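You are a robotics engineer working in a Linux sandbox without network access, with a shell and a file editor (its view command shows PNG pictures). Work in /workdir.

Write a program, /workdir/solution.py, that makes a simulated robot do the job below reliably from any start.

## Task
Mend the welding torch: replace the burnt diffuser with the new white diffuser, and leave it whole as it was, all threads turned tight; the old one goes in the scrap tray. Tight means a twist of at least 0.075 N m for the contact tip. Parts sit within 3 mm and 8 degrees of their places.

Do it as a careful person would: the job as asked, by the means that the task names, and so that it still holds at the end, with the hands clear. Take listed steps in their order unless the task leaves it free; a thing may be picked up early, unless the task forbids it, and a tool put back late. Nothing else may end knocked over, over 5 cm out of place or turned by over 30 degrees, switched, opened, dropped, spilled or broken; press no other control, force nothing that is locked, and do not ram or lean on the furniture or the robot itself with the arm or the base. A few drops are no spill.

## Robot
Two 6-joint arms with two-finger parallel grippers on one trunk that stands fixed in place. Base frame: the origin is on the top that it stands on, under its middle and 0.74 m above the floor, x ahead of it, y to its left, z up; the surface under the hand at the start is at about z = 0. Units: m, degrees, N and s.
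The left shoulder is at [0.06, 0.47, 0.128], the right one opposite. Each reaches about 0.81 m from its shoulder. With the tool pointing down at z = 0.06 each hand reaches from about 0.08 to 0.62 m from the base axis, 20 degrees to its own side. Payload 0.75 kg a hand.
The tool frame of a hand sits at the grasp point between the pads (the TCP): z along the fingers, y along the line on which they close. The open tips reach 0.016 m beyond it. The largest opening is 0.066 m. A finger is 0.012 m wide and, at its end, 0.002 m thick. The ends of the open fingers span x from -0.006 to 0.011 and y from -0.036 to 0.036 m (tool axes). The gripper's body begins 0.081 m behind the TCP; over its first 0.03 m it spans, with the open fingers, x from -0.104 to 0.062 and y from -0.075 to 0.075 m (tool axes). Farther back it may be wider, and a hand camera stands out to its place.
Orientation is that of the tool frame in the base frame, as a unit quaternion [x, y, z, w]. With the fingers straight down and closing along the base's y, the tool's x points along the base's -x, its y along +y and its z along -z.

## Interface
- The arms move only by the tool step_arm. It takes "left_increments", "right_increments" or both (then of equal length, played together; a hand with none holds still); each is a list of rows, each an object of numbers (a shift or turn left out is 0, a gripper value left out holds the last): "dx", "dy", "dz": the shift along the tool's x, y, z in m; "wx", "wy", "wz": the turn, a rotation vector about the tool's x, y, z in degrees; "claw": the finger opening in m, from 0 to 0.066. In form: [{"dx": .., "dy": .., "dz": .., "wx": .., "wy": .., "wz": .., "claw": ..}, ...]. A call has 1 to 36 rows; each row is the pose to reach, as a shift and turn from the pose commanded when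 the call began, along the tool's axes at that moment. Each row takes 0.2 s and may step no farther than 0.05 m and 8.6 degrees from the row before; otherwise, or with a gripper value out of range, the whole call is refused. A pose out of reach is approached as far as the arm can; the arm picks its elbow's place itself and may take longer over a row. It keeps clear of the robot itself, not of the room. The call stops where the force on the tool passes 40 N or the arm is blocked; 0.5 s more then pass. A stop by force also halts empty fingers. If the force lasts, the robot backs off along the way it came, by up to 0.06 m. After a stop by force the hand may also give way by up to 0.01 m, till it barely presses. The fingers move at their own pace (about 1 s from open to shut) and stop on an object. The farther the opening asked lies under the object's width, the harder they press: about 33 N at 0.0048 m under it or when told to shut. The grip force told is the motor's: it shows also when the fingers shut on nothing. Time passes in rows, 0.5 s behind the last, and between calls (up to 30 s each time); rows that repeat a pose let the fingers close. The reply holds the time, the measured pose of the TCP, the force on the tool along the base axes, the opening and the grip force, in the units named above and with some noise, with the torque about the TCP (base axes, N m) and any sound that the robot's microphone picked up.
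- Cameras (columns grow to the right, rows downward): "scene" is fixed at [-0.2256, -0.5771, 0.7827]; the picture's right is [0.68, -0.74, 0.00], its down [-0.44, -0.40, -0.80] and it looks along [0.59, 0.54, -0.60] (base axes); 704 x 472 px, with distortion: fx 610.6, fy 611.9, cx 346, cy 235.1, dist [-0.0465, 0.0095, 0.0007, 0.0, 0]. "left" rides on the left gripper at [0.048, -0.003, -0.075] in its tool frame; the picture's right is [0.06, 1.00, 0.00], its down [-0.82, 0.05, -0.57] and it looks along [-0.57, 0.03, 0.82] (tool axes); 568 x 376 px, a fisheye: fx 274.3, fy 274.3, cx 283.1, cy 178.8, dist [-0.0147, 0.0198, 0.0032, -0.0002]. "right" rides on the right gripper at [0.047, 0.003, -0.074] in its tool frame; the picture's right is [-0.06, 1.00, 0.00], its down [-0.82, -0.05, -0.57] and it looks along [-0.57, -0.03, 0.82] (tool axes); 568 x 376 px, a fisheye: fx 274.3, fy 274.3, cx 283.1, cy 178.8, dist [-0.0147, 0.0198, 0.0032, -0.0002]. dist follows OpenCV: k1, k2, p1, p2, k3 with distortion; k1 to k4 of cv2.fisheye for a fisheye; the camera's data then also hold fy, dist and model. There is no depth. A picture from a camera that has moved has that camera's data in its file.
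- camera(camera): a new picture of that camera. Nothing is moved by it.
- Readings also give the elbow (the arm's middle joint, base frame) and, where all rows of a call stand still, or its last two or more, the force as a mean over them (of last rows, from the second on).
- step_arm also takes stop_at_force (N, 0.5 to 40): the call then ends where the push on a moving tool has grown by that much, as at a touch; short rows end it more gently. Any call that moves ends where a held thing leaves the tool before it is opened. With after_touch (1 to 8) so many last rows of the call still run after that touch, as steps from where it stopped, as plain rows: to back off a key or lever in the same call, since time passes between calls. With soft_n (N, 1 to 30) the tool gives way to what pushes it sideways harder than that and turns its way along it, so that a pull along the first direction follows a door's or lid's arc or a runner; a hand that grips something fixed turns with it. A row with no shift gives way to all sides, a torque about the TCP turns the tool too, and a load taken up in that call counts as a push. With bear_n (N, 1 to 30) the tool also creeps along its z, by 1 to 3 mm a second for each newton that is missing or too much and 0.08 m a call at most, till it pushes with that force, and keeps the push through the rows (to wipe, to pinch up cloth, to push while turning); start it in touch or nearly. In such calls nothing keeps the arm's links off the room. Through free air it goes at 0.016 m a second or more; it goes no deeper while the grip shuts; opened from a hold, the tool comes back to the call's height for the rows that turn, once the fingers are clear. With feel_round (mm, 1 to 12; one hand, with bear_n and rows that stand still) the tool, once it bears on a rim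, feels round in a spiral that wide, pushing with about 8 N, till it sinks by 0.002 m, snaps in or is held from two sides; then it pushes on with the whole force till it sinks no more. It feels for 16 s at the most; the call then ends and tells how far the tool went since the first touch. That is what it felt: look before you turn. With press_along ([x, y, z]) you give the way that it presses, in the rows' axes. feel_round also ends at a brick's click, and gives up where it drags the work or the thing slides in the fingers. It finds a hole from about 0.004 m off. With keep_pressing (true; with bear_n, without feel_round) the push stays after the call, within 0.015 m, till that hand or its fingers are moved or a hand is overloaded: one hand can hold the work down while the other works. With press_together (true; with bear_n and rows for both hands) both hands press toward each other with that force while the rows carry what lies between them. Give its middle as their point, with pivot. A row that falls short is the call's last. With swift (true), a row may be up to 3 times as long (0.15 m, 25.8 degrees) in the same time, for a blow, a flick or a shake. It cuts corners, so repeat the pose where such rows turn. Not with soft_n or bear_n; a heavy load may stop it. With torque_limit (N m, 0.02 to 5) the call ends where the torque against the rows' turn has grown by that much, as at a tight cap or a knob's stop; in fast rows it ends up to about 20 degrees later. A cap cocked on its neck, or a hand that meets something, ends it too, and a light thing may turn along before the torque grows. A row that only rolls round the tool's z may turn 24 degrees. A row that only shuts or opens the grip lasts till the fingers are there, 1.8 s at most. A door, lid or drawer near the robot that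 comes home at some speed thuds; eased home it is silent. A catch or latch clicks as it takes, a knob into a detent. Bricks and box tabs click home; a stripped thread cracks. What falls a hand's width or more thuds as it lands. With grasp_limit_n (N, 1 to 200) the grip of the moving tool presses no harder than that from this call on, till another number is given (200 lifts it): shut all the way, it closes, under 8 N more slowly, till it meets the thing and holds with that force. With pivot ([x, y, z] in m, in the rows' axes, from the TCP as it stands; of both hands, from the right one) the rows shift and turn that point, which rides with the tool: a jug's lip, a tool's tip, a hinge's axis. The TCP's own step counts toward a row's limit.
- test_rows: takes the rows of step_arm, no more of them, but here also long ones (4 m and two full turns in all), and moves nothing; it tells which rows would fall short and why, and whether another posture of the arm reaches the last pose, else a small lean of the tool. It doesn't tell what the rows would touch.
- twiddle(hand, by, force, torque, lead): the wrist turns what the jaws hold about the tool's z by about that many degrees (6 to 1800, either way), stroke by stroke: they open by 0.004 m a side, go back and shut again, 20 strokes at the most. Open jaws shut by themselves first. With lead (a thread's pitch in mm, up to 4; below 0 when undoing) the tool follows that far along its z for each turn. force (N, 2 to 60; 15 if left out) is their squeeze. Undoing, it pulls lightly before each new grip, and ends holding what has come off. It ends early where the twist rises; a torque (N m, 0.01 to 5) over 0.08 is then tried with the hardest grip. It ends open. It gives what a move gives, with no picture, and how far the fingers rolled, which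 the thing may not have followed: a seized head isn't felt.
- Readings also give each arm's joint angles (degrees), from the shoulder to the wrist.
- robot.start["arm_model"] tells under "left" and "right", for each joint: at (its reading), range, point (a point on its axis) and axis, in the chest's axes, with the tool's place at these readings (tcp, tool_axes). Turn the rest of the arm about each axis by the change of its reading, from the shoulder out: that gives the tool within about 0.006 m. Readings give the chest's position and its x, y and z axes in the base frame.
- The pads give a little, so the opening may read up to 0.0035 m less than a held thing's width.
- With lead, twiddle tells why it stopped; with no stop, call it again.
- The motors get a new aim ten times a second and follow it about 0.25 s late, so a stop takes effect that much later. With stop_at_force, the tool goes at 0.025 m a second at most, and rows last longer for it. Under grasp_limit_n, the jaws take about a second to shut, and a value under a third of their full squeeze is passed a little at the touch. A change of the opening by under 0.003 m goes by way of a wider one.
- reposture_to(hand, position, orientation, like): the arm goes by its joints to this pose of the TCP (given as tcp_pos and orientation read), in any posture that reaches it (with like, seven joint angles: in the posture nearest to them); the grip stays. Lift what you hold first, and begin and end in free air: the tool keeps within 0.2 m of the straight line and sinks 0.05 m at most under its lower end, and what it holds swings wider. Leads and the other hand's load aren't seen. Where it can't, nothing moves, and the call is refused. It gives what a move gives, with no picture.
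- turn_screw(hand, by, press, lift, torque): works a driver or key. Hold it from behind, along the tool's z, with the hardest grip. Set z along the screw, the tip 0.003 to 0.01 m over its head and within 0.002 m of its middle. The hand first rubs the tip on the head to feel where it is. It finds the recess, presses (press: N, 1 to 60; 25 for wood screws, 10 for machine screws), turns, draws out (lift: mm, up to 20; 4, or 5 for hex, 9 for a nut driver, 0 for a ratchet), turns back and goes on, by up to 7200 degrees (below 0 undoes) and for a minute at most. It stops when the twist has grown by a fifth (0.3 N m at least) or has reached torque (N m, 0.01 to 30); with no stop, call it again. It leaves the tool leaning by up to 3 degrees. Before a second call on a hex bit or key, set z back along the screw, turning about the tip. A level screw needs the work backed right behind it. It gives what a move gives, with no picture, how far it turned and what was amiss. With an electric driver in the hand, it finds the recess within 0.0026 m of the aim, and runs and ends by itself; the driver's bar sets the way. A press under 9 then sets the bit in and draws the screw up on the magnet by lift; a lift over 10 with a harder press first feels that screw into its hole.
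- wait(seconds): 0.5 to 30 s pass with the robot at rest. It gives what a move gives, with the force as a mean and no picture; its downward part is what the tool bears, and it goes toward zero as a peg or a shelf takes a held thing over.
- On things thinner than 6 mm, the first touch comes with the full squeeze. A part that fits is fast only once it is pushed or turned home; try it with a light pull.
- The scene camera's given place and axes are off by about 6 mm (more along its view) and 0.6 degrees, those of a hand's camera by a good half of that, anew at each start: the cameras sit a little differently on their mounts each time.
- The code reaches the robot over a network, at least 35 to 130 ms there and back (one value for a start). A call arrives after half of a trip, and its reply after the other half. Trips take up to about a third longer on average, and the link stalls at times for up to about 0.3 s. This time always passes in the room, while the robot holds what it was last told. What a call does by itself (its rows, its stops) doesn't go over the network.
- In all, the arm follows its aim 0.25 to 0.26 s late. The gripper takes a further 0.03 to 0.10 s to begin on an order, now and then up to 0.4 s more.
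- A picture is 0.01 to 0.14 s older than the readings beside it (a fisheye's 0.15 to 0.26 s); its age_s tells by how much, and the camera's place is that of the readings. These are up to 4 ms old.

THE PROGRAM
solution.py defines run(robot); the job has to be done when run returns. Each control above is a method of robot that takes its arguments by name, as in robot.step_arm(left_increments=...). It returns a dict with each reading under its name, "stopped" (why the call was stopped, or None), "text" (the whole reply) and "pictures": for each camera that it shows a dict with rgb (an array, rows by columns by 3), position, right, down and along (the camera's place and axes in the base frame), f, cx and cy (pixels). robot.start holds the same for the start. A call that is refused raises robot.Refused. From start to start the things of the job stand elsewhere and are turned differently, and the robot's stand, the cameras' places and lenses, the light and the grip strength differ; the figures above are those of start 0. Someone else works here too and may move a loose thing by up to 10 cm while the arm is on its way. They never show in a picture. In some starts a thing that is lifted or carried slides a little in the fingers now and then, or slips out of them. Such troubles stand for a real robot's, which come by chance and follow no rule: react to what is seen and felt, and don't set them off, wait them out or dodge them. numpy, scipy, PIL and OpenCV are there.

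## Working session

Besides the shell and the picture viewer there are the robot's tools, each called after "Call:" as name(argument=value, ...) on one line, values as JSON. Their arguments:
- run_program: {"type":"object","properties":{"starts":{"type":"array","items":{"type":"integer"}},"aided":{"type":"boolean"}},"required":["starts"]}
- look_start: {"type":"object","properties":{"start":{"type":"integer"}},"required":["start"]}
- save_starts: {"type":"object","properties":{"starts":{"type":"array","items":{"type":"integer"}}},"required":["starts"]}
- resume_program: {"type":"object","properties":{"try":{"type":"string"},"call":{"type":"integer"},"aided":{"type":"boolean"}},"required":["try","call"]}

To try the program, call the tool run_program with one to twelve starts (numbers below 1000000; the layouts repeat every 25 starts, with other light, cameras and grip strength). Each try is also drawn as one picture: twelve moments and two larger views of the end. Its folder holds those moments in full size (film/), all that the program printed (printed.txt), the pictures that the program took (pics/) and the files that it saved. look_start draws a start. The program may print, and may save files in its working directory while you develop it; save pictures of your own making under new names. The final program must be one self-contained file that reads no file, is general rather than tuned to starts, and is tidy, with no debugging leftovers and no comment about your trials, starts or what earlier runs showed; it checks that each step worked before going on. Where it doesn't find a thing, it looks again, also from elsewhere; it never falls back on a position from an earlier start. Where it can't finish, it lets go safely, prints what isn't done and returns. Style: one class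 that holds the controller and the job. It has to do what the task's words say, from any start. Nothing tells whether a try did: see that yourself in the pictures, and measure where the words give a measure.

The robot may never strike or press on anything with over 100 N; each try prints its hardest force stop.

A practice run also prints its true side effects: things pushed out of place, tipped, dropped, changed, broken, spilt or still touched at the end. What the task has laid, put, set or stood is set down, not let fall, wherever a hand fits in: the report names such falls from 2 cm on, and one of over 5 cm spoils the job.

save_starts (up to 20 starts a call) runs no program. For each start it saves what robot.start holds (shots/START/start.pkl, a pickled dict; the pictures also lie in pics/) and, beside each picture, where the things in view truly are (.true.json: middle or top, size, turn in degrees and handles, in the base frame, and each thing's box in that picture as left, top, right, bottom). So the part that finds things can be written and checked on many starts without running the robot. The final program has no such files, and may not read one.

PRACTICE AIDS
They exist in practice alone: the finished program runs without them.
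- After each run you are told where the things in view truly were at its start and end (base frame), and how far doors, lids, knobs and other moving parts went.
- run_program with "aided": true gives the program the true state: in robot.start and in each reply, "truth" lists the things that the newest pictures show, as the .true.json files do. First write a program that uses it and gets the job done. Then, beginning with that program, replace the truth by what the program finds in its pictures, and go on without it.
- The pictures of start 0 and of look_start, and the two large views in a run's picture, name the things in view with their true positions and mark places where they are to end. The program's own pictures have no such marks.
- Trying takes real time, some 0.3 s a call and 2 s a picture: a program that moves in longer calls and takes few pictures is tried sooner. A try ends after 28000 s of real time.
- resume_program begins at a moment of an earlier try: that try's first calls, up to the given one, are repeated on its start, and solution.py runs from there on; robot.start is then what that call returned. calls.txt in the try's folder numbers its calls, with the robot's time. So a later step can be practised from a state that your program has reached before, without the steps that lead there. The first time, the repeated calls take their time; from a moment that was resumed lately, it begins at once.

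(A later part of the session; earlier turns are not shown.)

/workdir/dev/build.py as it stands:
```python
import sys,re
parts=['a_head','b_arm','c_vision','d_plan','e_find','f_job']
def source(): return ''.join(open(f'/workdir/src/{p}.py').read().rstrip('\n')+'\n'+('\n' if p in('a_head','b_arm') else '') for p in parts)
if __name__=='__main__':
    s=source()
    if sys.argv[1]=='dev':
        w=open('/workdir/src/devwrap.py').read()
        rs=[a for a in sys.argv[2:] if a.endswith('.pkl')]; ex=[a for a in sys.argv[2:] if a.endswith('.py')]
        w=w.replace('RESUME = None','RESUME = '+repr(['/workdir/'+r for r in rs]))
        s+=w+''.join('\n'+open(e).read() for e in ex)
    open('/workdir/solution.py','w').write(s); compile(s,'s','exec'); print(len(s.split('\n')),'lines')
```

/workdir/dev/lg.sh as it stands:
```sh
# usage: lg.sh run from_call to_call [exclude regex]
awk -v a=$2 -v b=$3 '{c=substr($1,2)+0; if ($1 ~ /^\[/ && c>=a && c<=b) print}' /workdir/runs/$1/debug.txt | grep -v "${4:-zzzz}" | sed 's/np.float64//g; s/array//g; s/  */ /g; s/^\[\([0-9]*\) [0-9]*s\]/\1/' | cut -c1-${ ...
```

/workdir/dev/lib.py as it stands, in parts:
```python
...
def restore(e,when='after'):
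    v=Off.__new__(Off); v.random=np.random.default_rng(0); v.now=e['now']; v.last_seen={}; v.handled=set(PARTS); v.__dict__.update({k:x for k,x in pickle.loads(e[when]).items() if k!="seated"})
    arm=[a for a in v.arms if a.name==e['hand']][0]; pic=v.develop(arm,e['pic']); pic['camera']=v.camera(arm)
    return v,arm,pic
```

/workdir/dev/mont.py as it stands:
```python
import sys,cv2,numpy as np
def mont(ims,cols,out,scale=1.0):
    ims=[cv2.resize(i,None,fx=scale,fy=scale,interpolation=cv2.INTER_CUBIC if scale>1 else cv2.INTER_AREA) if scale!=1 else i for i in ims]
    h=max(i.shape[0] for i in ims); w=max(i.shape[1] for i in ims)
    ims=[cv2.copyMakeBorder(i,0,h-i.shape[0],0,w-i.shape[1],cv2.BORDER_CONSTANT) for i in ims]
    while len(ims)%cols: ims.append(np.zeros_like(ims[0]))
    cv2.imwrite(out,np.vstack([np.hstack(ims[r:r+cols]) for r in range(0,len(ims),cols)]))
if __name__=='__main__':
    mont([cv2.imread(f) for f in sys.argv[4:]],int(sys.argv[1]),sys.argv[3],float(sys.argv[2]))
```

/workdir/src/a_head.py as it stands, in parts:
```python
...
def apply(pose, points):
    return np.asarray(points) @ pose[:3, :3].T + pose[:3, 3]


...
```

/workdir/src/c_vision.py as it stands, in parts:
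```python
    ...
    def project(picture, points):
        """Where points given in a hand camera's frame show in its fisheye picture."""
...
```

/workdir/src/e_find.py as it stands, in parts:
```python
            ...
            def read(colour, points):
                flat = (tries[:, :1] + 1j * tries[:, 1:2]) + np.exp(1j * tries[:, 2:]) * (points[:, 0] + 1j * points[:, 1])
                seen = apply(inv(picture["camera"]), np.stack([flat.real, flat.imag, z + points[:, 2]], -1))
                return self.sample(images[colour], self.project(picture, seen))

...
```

View /workdir/v/a.png

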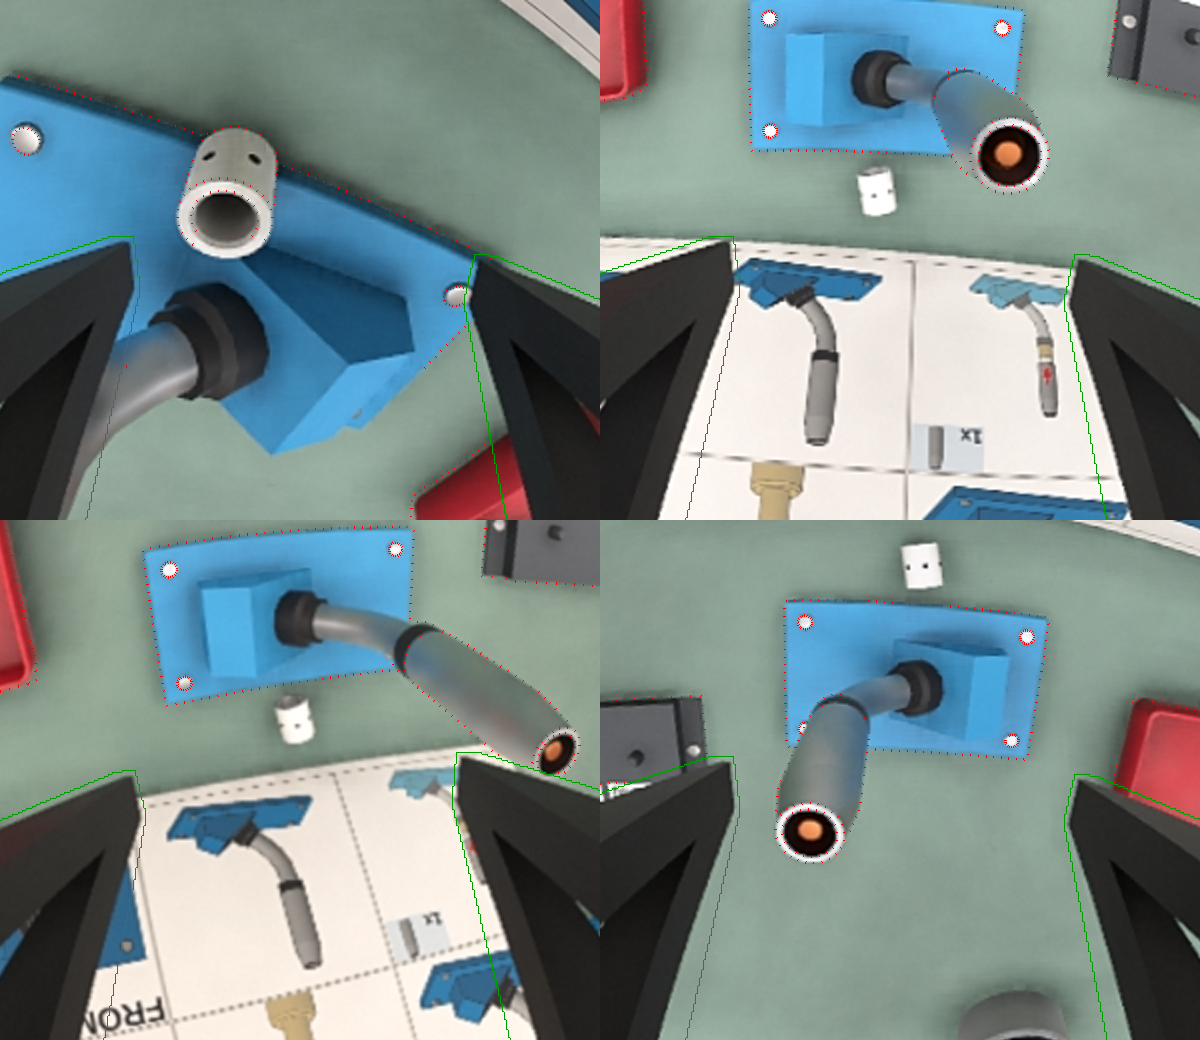

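```bash
cd /workdir && cat > /tmp/a.py <<'EOF'
exec(open('/workdir/dev/lib.py').read())
ims=[]
for run,call,n in (('025_start1',73,4),('025_start14',350,2),('025_start17',488,2)):
    log=pickle.load(open(f'/workdir/runs/{run}/log.pkl','rb'))
    k=[i for i,e in enumerate(log) if e['call']>=call][0]
    for e in log[k:k+n]:
        v,arm,pic=restore(e); t=[t for t in e['truth'] if t['name']=='gas nozzle']
        c=np.array(t[0]['centre'])-e['origin'] if t else c
        u=v.project(pic,apply(inv(pic['camera']),c[None]))[0].astype(int); u=np.clip(u,(80,70),(488,306))
        ims.append(cv2.resize(pic['rgb'][u[1]-70:u[1]+70,u[0]-80:u[0]+80,::-1],None,fx=2.5,fy=2.5,interpolation=cv2.INTER_CUBIC))
    del log
cv2.imwrite('/workdir/v/a.png',np.vstack([np.hstack(ims[:4]),np.hstack(ims[4:])]))
EOF
python3 /tmp/a.py; F='s/np.float64//g; s/array//g; s/  */ /g'; grep "search\|locate" runs/025_start1/debug.txt | grep "^\[73 \|^\[76 " | sed "$F" | cut -c1-140 | head -24;  grep "search\|locate" runs/025_start14/debug.txt | grep "^\[350 " | sed "$F" | cut -c1-140 | head -14
```

```text
[73 118s] search nozzle [(0.5, [-20.0, 127.0]), (0.43, [-22.0, 150.0]), (0.46, [-22.0, 148.0]), (0.48, [-21.0, 125.0]), (0.35, [-19.0, 187.0
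[73 118s] search nozzle [(0.49, [-24.0, 195.0]), (0.37, [-20.0, 141.0]), (0.39, [62.0, 25.0]), (0.34, [22.0, -194.0]), (0.4, [-19.0, 213.0])
[73 118s] locate nozzle 11 38 [ 0. -0. -0.] [-3.5 -1.4 -0.2]
[73 118s] locate nozzle 11 37 [-0. -0. -0.] [-2.1 -1.4 -0.1]
[73 118s] locate nozzle 11 51 [0. 0. 0.] [-1.4 -0.7 -0.1]
[73 118s] locate nozzle 10 53 [-0. 0. 0.] [-0.6 0.7 0.1]
[73 118s] locate nozzle 15 43 [-0. 0. -4.9] [-1.1 0.8 0.1]
[73 118s] locate nozzle 13 52 [ 0. -0. -1.6] [-0.3 -0.6 -0.1]
[73 118s] locate nozzle 22 55 [-0. -0. 10.6] [ 3. -0.7 0.1]
[73 118s] locate nozzle 18 50 [ 0. -0. -3.1] [-2.1 1.2 0.2]
[73 118s] locate nozzle 19 38 [ 0. -0. -6.3] [-1.1 -4. -0.4]
[73 118s] locate nozzle 10 57 [ 0. -0. 0.7] [-0.5 -0.6 -0.1]
[73 118s] locate nozzle 20 43 [ 0. -0. 10.7] [3.1 0.7 0.3]
[73 118s] locate nozzle 15 56 [-0. 0. -1.] [-2.3 -1.4 -0.3]
[76 127s] search nozzle [(0.4, [-10.0, 120.0]), (0.43, [-15.0, 108.0]), (0.39, [-4.0, 131.0]), (0.27, [81.0, -10.0]), (0.28, [-4.0, 250.0])]
[76 127s] search nozzle [(0.42, [-75.0, 95.0]), (0.38, [2.0, 172.0]), (0.28, [93.0, -75.0]), (0.27, [-3.0, 214.0]), (0.31, [22.0, -246.0])]
[76 127s] locate nozzle 15 59 [-0. 0. -0.] [ 2.8 -1. -0.9]
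[76 127s] locate nozzle 14 65 [ 0. 0. -0.] [ 0.3 1.3 -0.2]
[76 127s] locate nozzle 3 42 [ 0. -0. 0.] [ 0.2 -0.9 -0.1]
[76 127s] locate nozzle 2 15 [ 0. -0. 0.] [-1.4 -1. -0. ]
[76 127s] locate nozzle 18 61 [ 0. -0. 5.8] [ 1. -1.5 -0.3]
[76 127s] locate nozzle 9 30 [-0. 0. -3.] [-2.1 0.7 0.5]
[76 127s] locate nozzle 14 52 [-0. -0. -8.3] [-1.1 1.6 -0.3]
[76 127s] locate nozzle 17 67 [ 0. 0. 13.6] [-4. -1.8 0.4]
[350 527s] search nozzle [(0.44, [-61.0, 98.0]), (0.4, [-53.0, 127.0]), (0.42, [-45.0, 93.0]), (0.37, [-82.0, 107.0]), (0.34, [-57.0, 162.0]
[350 527s] search nozzle [(0.4, [-19.0, 171.0]), (0.39, [-93.0, 161.0]), (0.35, [13.0, 185.0]), (0.3, [-16.0, -170.0]), (0.41, [-6.0, 125.0]
[350 527s] locate nozzle 12 63 [-0. -0. -0.] [-0.9 1.4 0.1]
[350 527s] locate nozzle 7 63 [ 0. -0. -0.] [ 1.2 -3.1 -0.4]
[350 527s] locate nozzle 13 69 [-0. -0. 0.] [-4.2 0.5 -0. ]
[350 527s] locate nozzle 27 67 [-0. 0. 0.] [-2.9 -0.3 -0.1]
[350 527s] locate nozzle 19 45 [ 0. -0. -6.] [ 2.1 -0.8 -0.2]
[350 527s] locate nozzle 20 66 [ 0. -0. 1.] [-4.6 1.4 -0.3]
[350 527s] locate nozzle 8 40 [ 0. -0. 6.9] [-0.2 -1.5 -0.3]
[350 527s] locate nozzle 14 60 [ 0. -0. 9.3] [ 1.1 -0.3 -0. ]
[350 527s] locate nozzle 21 45 [ 0. -0. -7.2] [ 3.2 -0.9 -0.2]
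[350 527s] locate nozzle 18 58 [-0. 0. -3.5] [-4.6 2.4 -0.1]
[350 527s] locate nozzle 12 42 [ 0. 0. 13.2] [ 0.1 -2.7 -0.8]
[350 527s] locate nozzle 8 43 [-0. 0. -5.9] [ 1. -0. 0.1]
```

View /workdir/v/a.png

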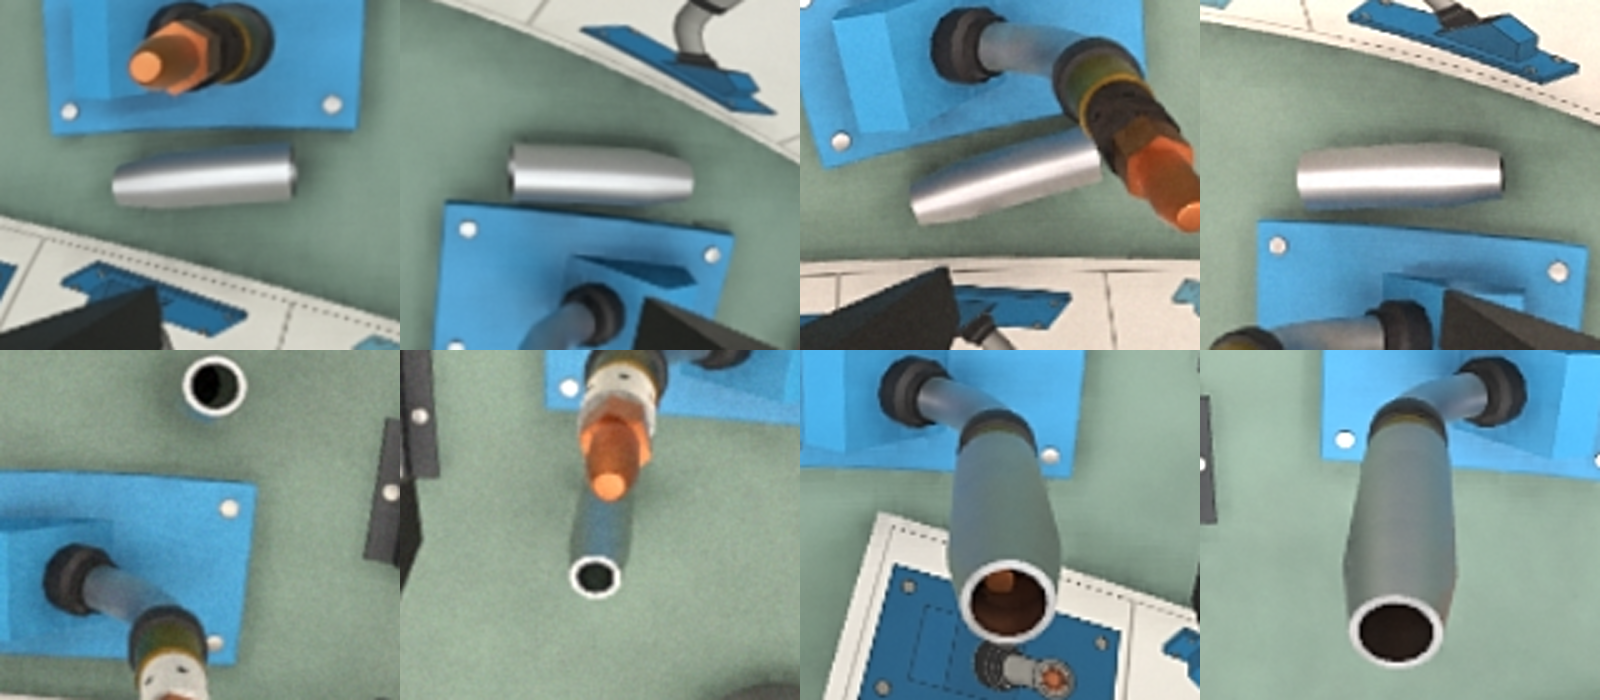

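```bash
cd /workdir && wc -l src/*.py && cat dev/build.py && ls runs | tail -20
```

```text
   206 src/a_head.py
   290 src/b_arm.py
   243 src/c_vision.py
   201 src/core0.py
    70 src/core1.py
   113 src/d_plan.py
   100 src/devwrap.py
   215 src/e_find.py
   405 src/f_job.py
     4 src/z_tail.py
  1847 total
import sys,re
parts=['a_head','b_arm','c_vision','d_plan','e_find','f_job']
def source(): return ''.join(open(f'/workdir/src/{p}.py').read().rstrip('\n')+'\n'+('\n' if p in('a_head','b_arm') else '') for p in parts)
if __name__=='__main__':
    s=source()
    if sys.argv[1]=='dev':
        w=open('/workdir/src/devwrap.py').read()
        rs=[a for a in sys.argv[2:] if a.endswith('.pkl')]; ex=[a for a in sys.argv[2:] if a.endswith('.py')]
        w=w.replace('RESUME = None','RESUME = '+repr(['/workdir/'+r for r in rs]))
        s+=w+''.join('\n'+open(e).read() for e in ex)
    open('/workdir/solution.py','w').write(s); compile(s,'s','exec'); print(len(s.split('\n')),'lines')
023_start14
023_start16
023_start2
023_start3
023_start4
023_start7
023_start8
024_start0
025_start0
025_start1
025_start14
025_start15
025_start17
025_start18
025_start19
025_start20
025_start5
025_start6
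025_start7
025_start9
```

```bash
cd /workdir && cat src/a_head.py src/b_arm.py
```

```text
"""Mend a welding torch with two arms: swap its burnt diffuser for the new white one.

Places are given in the torch's frame: the origin is on the table under the torch's head, z points up
and y toward the parts rack. A part's own frame has its origin in the middle of its lower end and z
along its axis. Every thing is modelled as a few convex pieces, which serve both to find it in the
hand cameras' pictures and to keep the hands clear of it.
"""
from itertools import chain, product
from types import SimpleNamespace

import cv2
import numpy as np
from numpy.linalg import inv, norm
from scipy.spatial import ConvexHull
from scipy.spatial.distance import cdist

UP = np.array([0.0, 0.0, 1.0])
STILL = np.eye(4)


def unit(v):
    return v / (norm(v, axis=-1, keepdims=True) + 1e-12)


def rot(vector):
    return cv2.Rodrigues(np.asarray(vector, float))[0]


def rotvec(matrix):
    return cv2.Rodrigues(np.ascontiguousarray(matrix[:3, :3]))[0].ravel()


def frame(origin=(0, 0, 0), axes=np.eye(3)):
    pose = np.eye(4)
    pose[:3, :3], pose[:3, 3] = axes, origin
    return pose


def spin(degrees, axis=2):
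    return frame(axes=rot(np.radians(degrees) * np.eye(3)[axis]))


def nudge(change):
    """The pose that a rotation vector and a shift, six numbers in all, stand for."""
    return frame(change[3:6], rot(change[:3]))


def apply(pose, points):
    return np.asarray(points) @ pose[:3, :3].T + pose[:3, 3]


def gap(start, end):
    """The rotation vector and the shift that lead from one pose to another."""
    return np.r_[rotvec(end[:3, :3] @ start[:3, :3].T), end[:3, 3] - start[:3, 3]]


def tool(place, heading, lean=0.0):
    """A tool pose whose camera faces the heading, with the fingers tipped that way from straight down."""
    return frame(place) @ spin(heading) @ spin(180 - lean, 1)


def tones(rgb):
    """Colours on a scale on which the light's tint is an offset and its brightness counts little."""
    logs = np.log(np.asarray(rgb, np.float32) + 8)
    return logs - 0.6 * logs.mean(-1, keepdims=True)


def piece(points, colour=None, solid=True):
    """A convex piece of a thing. One without a colour only hides what lies behind it."""
    points = np.array(points, float)
    planes = np.unique(ConvexHull(points).equations.round(6), axis=0) if solid else None
    return SimpleNamespace(points=points, colour=colour, planes=planes)


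def block(xs, ys, zs, colour=None):
    return piece(list(product(xs, ys, zs)), colour, solid=len(zs) > 1)


def lathe(profile, colour=None, at=(0, 0), sides=24):
    """A turned piece with the given (radius, height) profile; a single pair gives a flat disc."""
    angles = np.arange(sides) * 2 * np.pi / sides
    points = [(at[0] + r * np.cos(a), at[1] + r * np.sin(a), z) for r, z in profile for a in angles]
    return piece(points, colour, solid=len(profile) > 1)


def rod(start, end, radius):
    corners = unit(np.array([p for p in product((-1, 0, 1), repeat=3) if any(p)], float)) * radius
    return piece(np.vstack([corners + start, corners + end]))


TABLE, BLUE, SLATE, PAPER = (135, 170, 150), (80, 165, 225), (80, 82, 92), (235, 240, 238)
BLACK, HOLE, STEEL, RED = (45, 48, 50), (25, 22, 18), (205, 205, 205), (190, 45, 60)
BRASS, BRIGHT_BRASS, COPPER = (120, 115, 55), (225, 205, 115), (140, 80, 42)


def diffuser(side, end, bore):
    return [lathe([(0.01, 0), (0.01, 0.024)], side)] + [
        lathe([(r, z)], colour) for z in (0, 0.024) for r, colour in ((0.01, end), (0.007, bore))]


SHAPES = {
    "base": [block((-0.0448, 0.0448), (-0.11, 0.0396), (0, 0.008), BLUE),
             block((-0.0853, -0.0147), (0.0965, 0.304), (0, 0.003), SLATE),
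             block((-0.0853, -0.0147), (0.11, 0.2905), (0, 0.014), SLATE),
             *[lathe([(0.0037, 0.0092)], STEEL, at) for at in product((-0.033, 0.033), (-0.0986, 0.028))],
             *[block((-0.083, -0.0694), (y - 0.0273, y + 0.0273), (0.0142,), PAPER) for y in (0.1401, 0.2003, 0.2605)],
             lathe([(0.0077, 0.0142)], PAPER, (-0.05, 0.2003)),
             lathe([(0.0042, 0.0142)], HOLE, (-0.05, 0.2003)),
             lathe([(0.005, 0.014), (0.005, 0.025)], None, (-0.05, 0.1401), 8),
             lathe([(0.009, 0.014), (0.009, 0.025)], None, (-0.05, 0.2605), 8)],
    "torch": [piece([(x, y, z) for x in (-0.024, 0.024)
                     for y, z in ((-0.088, 0.008), (-0.088, 0.034), (-0.056, 0.034), (-0.024, 0.008))]),
              rod((0, -0.040, 0.030), (0, -0.036, 0.034), 0.0145),
              rod((0, -0.033, 0.038), (0, -0.008, 0.066), 0.010),
              rod((0, -0.008, 0.066), (0, 0, 0.082), 0.010),
              lathe([(0.0135, 0.090), (0.0135, 0.103)], BLACK),
              lathe([(0.011, 0.103), (0.011, 0.1235)], BRASS),
              lathe([(0.0104, 0.1245)], BRIGHT_BRASS),
              lathe([(0.006, 0.1245), (0.006, 0.1485)], BRASS),
              lathe([(0.0056, 0.1495)], BRIGHT_BRASS),
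              lathe([(0.0045, 0.1495)], HOLE)],
    "nozzle": [lathe([(0.0135, 0), (0.0135, 0.062), (0.0102, 0.084)], (100, 115, 108)),
               lathe([(0.0115, 0)], HOLE), lathe([(0.01, 0.084)], (165, 165, 165)), lathe([(0.0079, 0.084)], HOLE)],
    "tip": [lathe([(0.003, 0), (0.003, 0.0095)], COPPER),
            lathe([(0.00866, 0.0095), (0.00866, 0.025)], COPPER, sides=6),
            lathe([(0.006, 0.025), (0.006, 0.036), (0.0036, 0.045)], COPPER),
            lathe([(0.0034, 0.045)], (190, 110, 60))],
    "old diffuser": diffuser((48, 46, 46), (60, 58, 58), HOLE),
    "new diffuser": diffuser((185, 190, 190), (240, 242, 240), (110, 112, 112)),
    "tray": [block((-0.0515, 0.0515), (-0.0615, 0.0615), (0, 0.004), RED)] + [
        piece([(x * (0.0515 + z / 10), y * (0.0615 + z / 10), z) for x in xs for y in ys for z in (0, 0.03)], RED)
        for wall in ((-1, -0.95), (0.95, 1)) for xs, ys in ((wall, (-1, 1)), ((-1, 1), wall))],
    "leaflet": [piece([(x, y, z) for x, z in ((0, 0), (0.135, 0.265), (0.193, 0)) for y in (-0.21, 0.21)])],
}
# Points on the leaflet's face, just inside its lower edge and its sides, and the same just outside.
LEAFLET_RIM = np.array([[(0.51 * z, y, z) for y, z in [(y, 0.012 * s) for y in np.linspace(-0.2, 0.2, 30)] + [
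    (side * (0.21 - 0.01 * s), z) for side in (-1, 1) for z in np.linspace(0.01, 0.13, 8)]] for s in (1, -1)])

NOZZLE, TIP, OLD, NEW = "nozzle", "tip", "old diffuser", "new diffuser"
# Each part's size; where on its axis it is gripped, by which point of the pads; and on the torch the
# height of its seat and the height from which it is lowered.
PARTS = {
    NOZZLE: SimpleNamespace(width=0.027, length=0.084, hold=0.048, pad=(0.001, 0, 0.004), seat=0.103, entry=0.21),
    TIP: SimpleNamespace(width=0.015, length=0.045, hold=0.024, pad=(0.0, 0, 0.008), seat=0.140, entry=0.17),
    OLD: SimpleNamespace(width=0.020, length=0.024, hold=0.0145, pad=(0.002, 0, 0.008), seat=0.125, entry=0.165),
    NEW: SimpleNamespace(width=0.020, length=0.024, hold=0.0145, pad=(0.002, 0, 0.008), seat=0.125, entry=0.165),
}
SEATS = {name: frame((0, 0, part.seat)) for name, part in PARTS.items()}
STEM_TOP = 0.1495
PITCH, THREAD = 0.00125, 0.0054  # of the tip's thread, and how deep it goes in
BINDING, TIGHT = 0.09, 0.24  # the twists, with the wrist's friction, at which the tip begins to bind and is tight
TIP_LOOSE = frame(UP * THREAD) @ SEATS[TIP]  # where the tip rests before its thread takes
SEEN, PLAIN = 0.6, 0.75  # the shares of a thing's outline that must be found to take it as seen, and as plainly seen
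SPARE = 0.013  # by how much the jaws open wider than a part
LEANS = (0, 15, -15, 25, -25, 33, -33, -38, 42, -42, 50, 57, 64)  # angles between the fingers and a held part's axis

# The hand, in the tool's frame. A finger's y counts outward from its pad.
FINGER = np.array([[(x, y, z) for x in xs for y in ys] for z, xs, ys in (
    (0.016, (-0.002, 0.008), (0, 0.003)), (-0.026, (-0.018, 0.017), (0.002, 0.021)),
    (-0.065, (-0.029, 0.026), (0.004, 0.032)))])
HAND_BOXES = (((-0.024, 0.024), (-0.075, 0.075), (-0.105, -0.075)), ((-0.062, 0.062), (-0.03, 0.03), (-0.135, -0.081)),
              ((-0.104, -0.06), (-0.027, 0.027), (-0.11, -0.081)), ((-0.115, -0.06), (-0.027, 0.027), (-0.14, -0.09)))
FINGER_EDGES = np.array([[(-0.0208, 0.0052, -0.0358), (-0.002, -0.0001, 0.016)],
                         [(-0.002, -0.0001, 0.016), (0.0076, 0, 0.016)],
                         [(0.0083, 0.003, 0.0136), (0.0162, 0.0202, -0.0258)]])
FINGER_POINTS = np.vstack([a + (b - a) * t for a, b in zip(FINGER, FINGER[1:]) for t in np.linspace(0, 1, 7)])
FINGER_POINTS = np.vstack([FINGER_POINTS, (FINGER_POINTS[1::4] + FINGER_POINTS[3::4]) / 2])
HAND_POINTS = np.array([p for box in HAND_BOXES for p in product(
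    *[np.linspace(a, b, 2 + int((b - a) / 0.016)) for a, b in box])
    if any(np.isclose(c, ends).any() for c, ends in zip(p, box))])

WRIST, REACH = (0, 0, -0.2), 0.597  # the wrist in the tool's frame, and how far it may be from the shoulder
JOINTS = [0, 1, 3, 4, 5, 6]  # the moving ones among the seven that are read
TOUCH, PULL = 9.5, 14  # the forces, downward and upward, that are more than the joints' friction
SIDE_FRICTION = 12  # how much more of it there is sideways
PUSH = 25  # the force that presses the nozzle home


def hand_points(opening):
    """Points on the hand's surface, and the room that each should have."""
    fingers = FINGER_POINTS + [0, opening / 2, 0]
    points = np.vstack([fingers, fingers * [1, -1, 1], HAND_POINTS])
    return points, np.interp(-points[:, 2], [-0.016, 0.03, 0.08], [0.0025, 0.006, 0.013])


class TorchRepair:
    """The controller of both arms and the job. A step that fails raises RuntimeError."""

    def __init__(self, robot):
        self.robot = robot
        self.now = robot.start
        self.random = np.random.default_rng(0)
        self.arms = [self.describe_arm(name) for name in ("left", "right")]
        self.places = {}  # the known things that no hand holds
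        self.handled = set()  # the parts that have been picked up
        self.last_seen = {}
        self.turner = self.helper = None  # the arm that screws the tip, and the other
        self.tight = False

    def note(self, *words):
        pass


    def mark(self, tag):
        pass

    # ---- Arms ----

    def describe_arm(self, name):
        start = self.robot.start
        model, chest = start["arm_model"][name], np.array(start["chest position"])
        signs = np.array([1, 1, 1, 1, 1, 1] if name == "left" else [-1, 1, 1, -1, 1, -1])  # undo the mirroring
        arm = SimpleNamespace(
            name=name, signs=signs, at=np.radians(model["at"])[JOINTS] * signs, limits=np.radians(model["range"])[JOINTS],
            points=np.array(model["point"])[JOINTS] + chest, axes=unit(np.array(model["axis"])[JOINTS] * signs[:, None]),
            tool=frame(np.array(model["tcp"]) + chest, rot(rotvec(np.array(model["tool_axes"]).T))),
            base=STILL, tied=False, part=None, grasp=None, resting=False, way_out=UP)
        # The estimated errors: six joint offsets, the camera's turn and shift on its mount, the base's shift.
        arm.error = np.zeros(15)
        arm.covariance = np.diag(np.r_[np.radians([3, 1.5, 1.5, 2.5, 2, 2]), [0.006] * 3, 0.002, 0.002, 0.004,
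                                       0.05, 0.05, 0.003] ** 2)
        picture = start["pictures"][name]
        axes = np.array([picture["right"], picture["down"], picture["along"]]).T
        arm.aim = self.reading(arm)
        arm.mount = inv(arm.aim) @ frame(picture["position"], rot(rotvec(axes)))
        arm.seen_at = self.joints(arm)
        return arm

    def other(self, arm):
        return self.arms[arm is self.arms[0]]

    def reading(self, arm):
        *vector, scalar = self.now[arm.name + "_orientation"]
        turn = unit(np.array(vector, float)) * 2 * np.arctan2(norm(vector), scalar)
        return frame(self.now[arm.name + "_tcp_pos"], rot(turn))

    def opening(self, arm):
        return self.now[arm.name + "_grip_width"]

    def force(self, arm):
        """The force on the tool in the torch's frame, the joints' friction included."""
        return arm.base[:3, :3] @ self.now.get(arm.name + "_mean force", self.now[arm.name + "_wrist_force"])

    def twist(self, arm):
        """The torque with which the tool is held back from a clockwise roll."""
        return -self.reading(arm)[:3, 2] @ self.now[arm.name + "_wrist_torque"]

    @staticmethod
    def forward(arm, q):
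        """The tool's pose, its Jacobian and the joints' places in the robot's frame."""
        pose, points, axes = np.eye(4), np.empty((6, 3)), np.empty((6, 3))
        for i, (point, axis, angle) in enumerate(zip(arm.points, arm.axes, q - arm.at)):
            points[i], axes[i], turn = apply(pose, point), pose[:3, :3] @ axis, rot(axis * angle)
            pose = pose @ frame(point - turn @ point, turn)
        pose = pose @ arm.tool
        return pose, np.vstack([axes.T, np.cross(axes, pose[:3, 3] - points).T]), points

    def joints(self, arm):
        """The joint angles, sharpened by the finer reading of the tool's position."""
        q = np.radians(self.now[arm.name + "_joint angles"])[JOINTS] * arm.signs
        pose, jacobian, _ = self.forward(arm, q)
        weights = np.repeat([1.0, 20.0], 3)
        slope = jacobian * weights[:, None]
        return q + np.linalg.solve(slope.T @ slope + 4 * np.eye(6), slope.T @ (weights * gap(pose, self.reading(arm))))

    def command(self, arm):
        """The joint angles that the arm was last told to take."""
        q = self.joints(arm)
        for _ in range(4):
            pose, jacobian, _ = self.forward(arm, q)
            q = q + np.linalg.solve(jacobian.T @ jacobian + 1e-6 * np.eye(6), jacobian.T @ gap(pose, arm.aim))
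        return q

    def stiction(self, arm, q):
        """How far each joint's command must lie below (first row) or above it before friction lets it move."""
        outreach = norm((self.forward(arm, q)[2][4] - arm.points[1])[:2])
        return np.radians([[-0.14, -0.85 - 3.5 * outreach, -0.65, -0.06, -0.2, -0.1],
                           [0.14, 0.05 - 0.8 * outreach, -0.02, 0.06, 0.12, 0.1]])

    def pose(self, arm, q=None, error=None):
        """Where the tool truly is in the torch's frame."""
        q, error = self.joints(arm) if q is None else q, arm.error if error is None else error
        return frame(error[12:]) @ arm.base @ self.forward(arm, q + error[:6])[0]

    @staticmethod
    def mount(arm, error=None):
        return arm.mount @ nudge((arm.error if error is None else error)[6:12])

    def camera(self, arm, q=None, error=None):
        return self.pose(arm, q, error) @ self.mount(arm, error)

    @staticmethod
    def shoulder(arm):
        return apply(arm.base, arm.points[1]) + arm.error[12:]

    def solve(self, arm, pose, q=None):
        """Joint angles that put the tool at a pose, the nearest to q if given; None if it's out of reach."""
        goal = inv(frame(arm.error[12:]) @ arm.base) @ pose
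        wrist = apply(goal, WRIST) - arm.points[1]
        if norm(wrist) > REACH:
            return None
        if q is None:
            azimuth = np.arctan2(wrist[1], wrist[0])
            roll = np.arctan2(-goal[0, 1], goal[1, 1]) - azimuth
            q = np.array([-azimuth, 0.3, 1.1, 0, 1.2, (roll + np.pi) % (2 * np.pi) - np.pi])
        weights = np.repeat([0.2, 1.0], 3)
        for _ in range(25):
            at, jacobian, _ = self.forward(arm, q + arm.error[:6])
            miss, slope = weights * gap(at, goal), jacobian * weights[:, None]
            if norm(miss) < 2e-5:
                inside = (q > arm.limits[:, 0] + 0.1) & (q < arm.limits[:, 1] - 0.1)
                return q if inside.all() and q[2] > 0.3 and q[4] > 0.3 else None
            change = np.linalg.solve(slope.T @ slope + 1e-5 * np.eye(6), slope.T @ miss)
            q = q + change * min(1, 0.5 / np.abs(change).max())
        return None

    def within_reach(self, arm, pose, point):
        """The pose, leant about a point of the tool just as far as the arm's length demands."""
        centre = apply(pose, point)
        axis = unit(np.cross(centre - self.shoulder(arm), UP))
        for angle in np.arange(0, 0.2, 0.005):
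            leant = frame(centre, rot(axis * angle)) @ frame(-centre) @ pose
            if norm(apply(leant, WRIST) - self.shoulder(arm)) < REACH:
                break
        return leant

    # ---- Moving ----

    def drive(self, arm, commands, claw=None):
        """Takes the arm's command through the given joint angles."""
        poses, last = [], self.command(arm)
        for q in commands:
            for count in range(1, 200):
                steps = [self.forward(arm, q)[0] for q in np.linspace(last, q, count + 1)]
                gaps = np.array([gap(a, b) for a, b in zip(steps, steps[1:])])
                if norm(gaps[:, :3], axis=1).max() < np.radians(8) and norm(gaps[:, 3:], axis=1).max() < 0.04:
                    break
            poses, last = poses + steps[1:], q
        for first in range(0, len(poses), 36):
            rows = []
            for pose in poses[first:first + 36]:
                change = inv(arm.aim) @ pose
                values = np.r_[change[:3, 3], np.degrees(rotvec(change))].tolist()
                rows.append(dict(zip(("dx", "dy", "dz", "wx", "wy", "wz"), values), **({"claw": claw} if claw else {})))
            self.now = self.robot.step_arm(**{arm.name + "_increments": rows})
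            arm.aim = pose
            if self.stopped():
                raise RuntimeError("the %s arm was stopped" % arm.name)
        self.check_hold(arm)

    def stopped(self):
        """Tells whether the last move ended early, and if so takes up the arms' commands anew."""
        ended = bool(self.now["stopped"]) or "short" in self.now["text"]
        if ended:
            self.hold_still()
        return ended

    def hold_still(self):
        """Makes the place where each arm stands its command."""
        for arm in sorted(self.arms, key=lambda arm: arm.resting):
            arm.aim = self.reading(arm)
            turn = rotvec(arm.aim)
            self.now = self.robot.reposture_to(
                hand=arm.name, position=arm.aim[:3, 3].tolist(), like=self.now[arm.name + "_joint angles"],
                orientation=np.r_[unit(turn) * np.sin(norm(turn) / 2), np.cos(norm(turn) / 2)].tolist())

    def jaws(self, arm, claw):
        self.now = self.robot.step_arm(**{arm.name + "_increments": [{"claw": claw}]})
        self.stopped()

    def roll(self, arm, degrees, pace=23, **options):
        """Rolls the hand, counterclockwise from above for degrees over 0. Tells whether it wasn't stopped."""
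        calls = int(np.ceil(abs(degrees) / min(120, 36 * pace)))
        for _ in range(calls):
            angles = np.linspace(0, -degrees / calls, 1 + int(np.ceil(abs(degrees) / calls / pace)))[1:]
            self.now = self.robot.step_arm(**{arm.name + "_increments": [{"wz": a} for a in angles.tolist()]}, **options)
            arm.aim = arm.aim @ spin(angles[-1])
            if self.stopped():
                return False
        return True

    def check_hold(self, arm):
        name = arm.part
        if name and self.opening(arm) < PARTS[name].width / 2:
            self.last_seen[name], arm.part = self.pose(arm)[:3, 3] * [1, 1, 0], None
            raise RuntimeError("the %s slipped out of the fingers" % name)

    def relax(self, arm):
        """Takes away any push or pull without moving the arm."""
        q = self.joints(arm)
        self.drive(arm, [q + self.stiction(arm, q).mean(0)])

    def steer(self, arm, goal, point=(0, 0, 0)):
        """One short move that takes a point of the tool toward its place at the goal pose.

        A joint that has to turn back ends up less exactly, so it is left alone unless it is needed."""
        q, goal = self.joints(arm), self.within_reach(arm, goal, point)
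        tension, pose, band = self.command(arm) - q, self.pose(arm, q), self.stiction(arm, q)
        weights = np.array([0.05, 0.05, 0.02, 1, 1, 0.5])
        miss = weights * gap(pose @ frame(point), goal @ frame(point))
        slope = np.array([weights * gap(pose @ frame(point), self.pose(arm, q + 1e-4 * e) @ frame(point)) / 1e-4
                          for e in np.eye(6)]).T
        best = None
        for moving in product((0, 1), repeat=6):
            change = np.linalg.lstsq(slope * moving, miss, rcond=None)[0] * moving
            needed = np.where(change > 0, np.maximum(tension, band[1]), np.minimum(tension, band[0]))
            doubt = (0.0004 + 0.25 * np.abs(needed - tension) ** 0.5 * 0.07) * moving
            cost = norm(slope @ change - miss) ** 2 + norm(slope * doubt) ** 2
            if best is None or cost < best[0]:
                best = cost, q + change + np.where(moving, needed, band.mean(0))
        self.drive(arm, [best[1]] * 3)

    def settle(self, arm, goal, point=(0, 0, 0), within=0.0005):
        goal = self.within_reach(arm, goal, point)
        for _ in range(7):
            miss = gap(self.pose(arm) @ frame(point), goal @ frame(point))
            self.note("   settle", np.degrees(miss[:3]).round(2), (miss[3:] * 1e3).round(2))
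            if norm(miss[3:5]) < within and abs(miss[5]) < 0.002 and norm(miss[:2]) < 0.02:
                return
            self.steer(arm, goal, point)

    def feed(self, arm, goal, step, point=(0, 0, 0), force=None):
        """Moves the tool by the step, again and again, till it is abreast of the goal pose, something snaps
        home or the tool is held back with the given force. Gives the distance left."""
        way, stalls = unit(step), 0
        force = force or (PULL if way[2] > 0 else TOUCH) + SIDE_FRICTION * norm(way[:2])
        left = (apply(goal, point) - apply(self.pose(arm), point)) @ way
        for _ in range(80):
            if left < 0.001:
                break
            stride, before = min(norm(step), left), left
            self.steer(arm, frame(way * (stride - left)) @ goal, point)
            left = (apply(goal, point) - apply(self.pose(arm), point)) @ way
            stalls = stalls + 1 if before - left < 0.6 * stride else 0
            self.note("   feed", (np.array([stride * np.sign(way[2]), before - left, left]) * 1e3).round(1),
                      (gap(self.pose(arm) @ frame(point), goal @ frame(point))[3:5] * 1e3).round(1),
                      self.now.get(arm.name + "_mean force"))
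            if "snap" in self.now["text"] or stalls and -self.force(arm) @ way > force or stalls > 14:
                break
        return left

    def ladder(self, arm, q, width):
        """Joint angles that draw the hand up from q rung by rung, and aside or inward where it must."""
        rungs = [q]
        while len(rungs) < 9 and self.pose(arm, rungs[-1])[2, 3] < 0.33:
            pose, best = self.pose(arm, rungs[-1]), (-np.inf, None)
            inward = unit((self.shoulder(arm) - pose[:3, 3]) * [1, 1, 0])
            steps = np.array([(40, 0, 0), (40, 25, 0), (20, 45, 0), (40, -25, 0), (40, 10, 25), (40, 10, -25)]) / 1000
            for step in (*steps @ [UP, inward, np.cross(UP, inward)], 0.01 * UP - 0.03 * pose[:3, 2]):
                q = self.solve(arm, self.within_reach(arm, frame(step) @ pose, (0, 0, 0)), rungs[-1]) if best[0] < 1.3 else None
                if q is not None:
                    room = min(self.clearance(arm, at, width, passing=True) for at in (q, (q + rungs[-1]) / 2))
                    best = max(best, (room, q), key=lambda option: option[0])
            if best[1] is None:
                break
            rungs.append(best[1])
        return rungs

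    def travel(self, arm, goal, claw=None):
        """Goes to the given joint angles, drawing the arm up on the way as far as the things need."""
        def clear(a, b):
            count = 2 + int(np.abs((b - a) * [1, 1, 1, 0.5, 0.5, 0.3]).max() / 0.025)
            between = self.random.permutation(np.linspace(a, b, count))
            return all(self.clearance(arm, q, width, passing=True) >= enough - (1 - share) * abs(enough) for q in between)

        start, width = self.joints(arm), max(self.opening(arm), claw or 0)
        enough = min([1.0] + [self.clearance(arm, q, width, passing=True) for q in (start, goal)])
        ups, downs = (self.ladder(arm, q, width) for q in (start, goal))
        for share, (i, j) in product((0.85, 0.5), sorted(product(range(len(ups)), range(len(downs))), key=sum)):
            path = ups[:i + 1] + downs[j::-1]
            if clear(ups[i], downs[j]) and all(map(clear, path, path[1:])):
                break
        else:
            raise RuntimeError("no clear way for the %s arm" % arm.name)
        commands, tension = [], np.clip(self.command(arm) - start, *self.stiction(arm, start))
        for a, b in zip(path, path[1:]):
            if np.abs(b - a).max() > 0.002:
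                low, high = self.stiction(arm, b)
                tension = np.where(np.abs(b - a) < 0.002, tension, np.where(b > a, high, low))
                commands += [a + tension] * (not commands) + [b + tension]
        self.note("travel", arm.name, i, j, share, round(enough, 2), np.degrees(goal).round())
        arm.way_out = UP
        self.drive(arm, commands, claw)

    def rest(self, arm):
        """Takes a hand out of the other's way, to its own side of the table."""
        if not arm.resting:
            place = apply(arm.base, (0.24, np.sign(arm.points[1][1]) * 0.5, 0.26)) + arm.error[12:]
            self.travel(arm, self.solve(arm, tool(place, np.degrees(rotvec(arm.base)[2]))))
            arm.resting = True

    def go(self, arm, goal, claw=None):
        """Travels once the other arm is out of the way."""
        self.rest(self.other(arm))
        arm.resting = False
        self.travel(arm, goal, claw)
```

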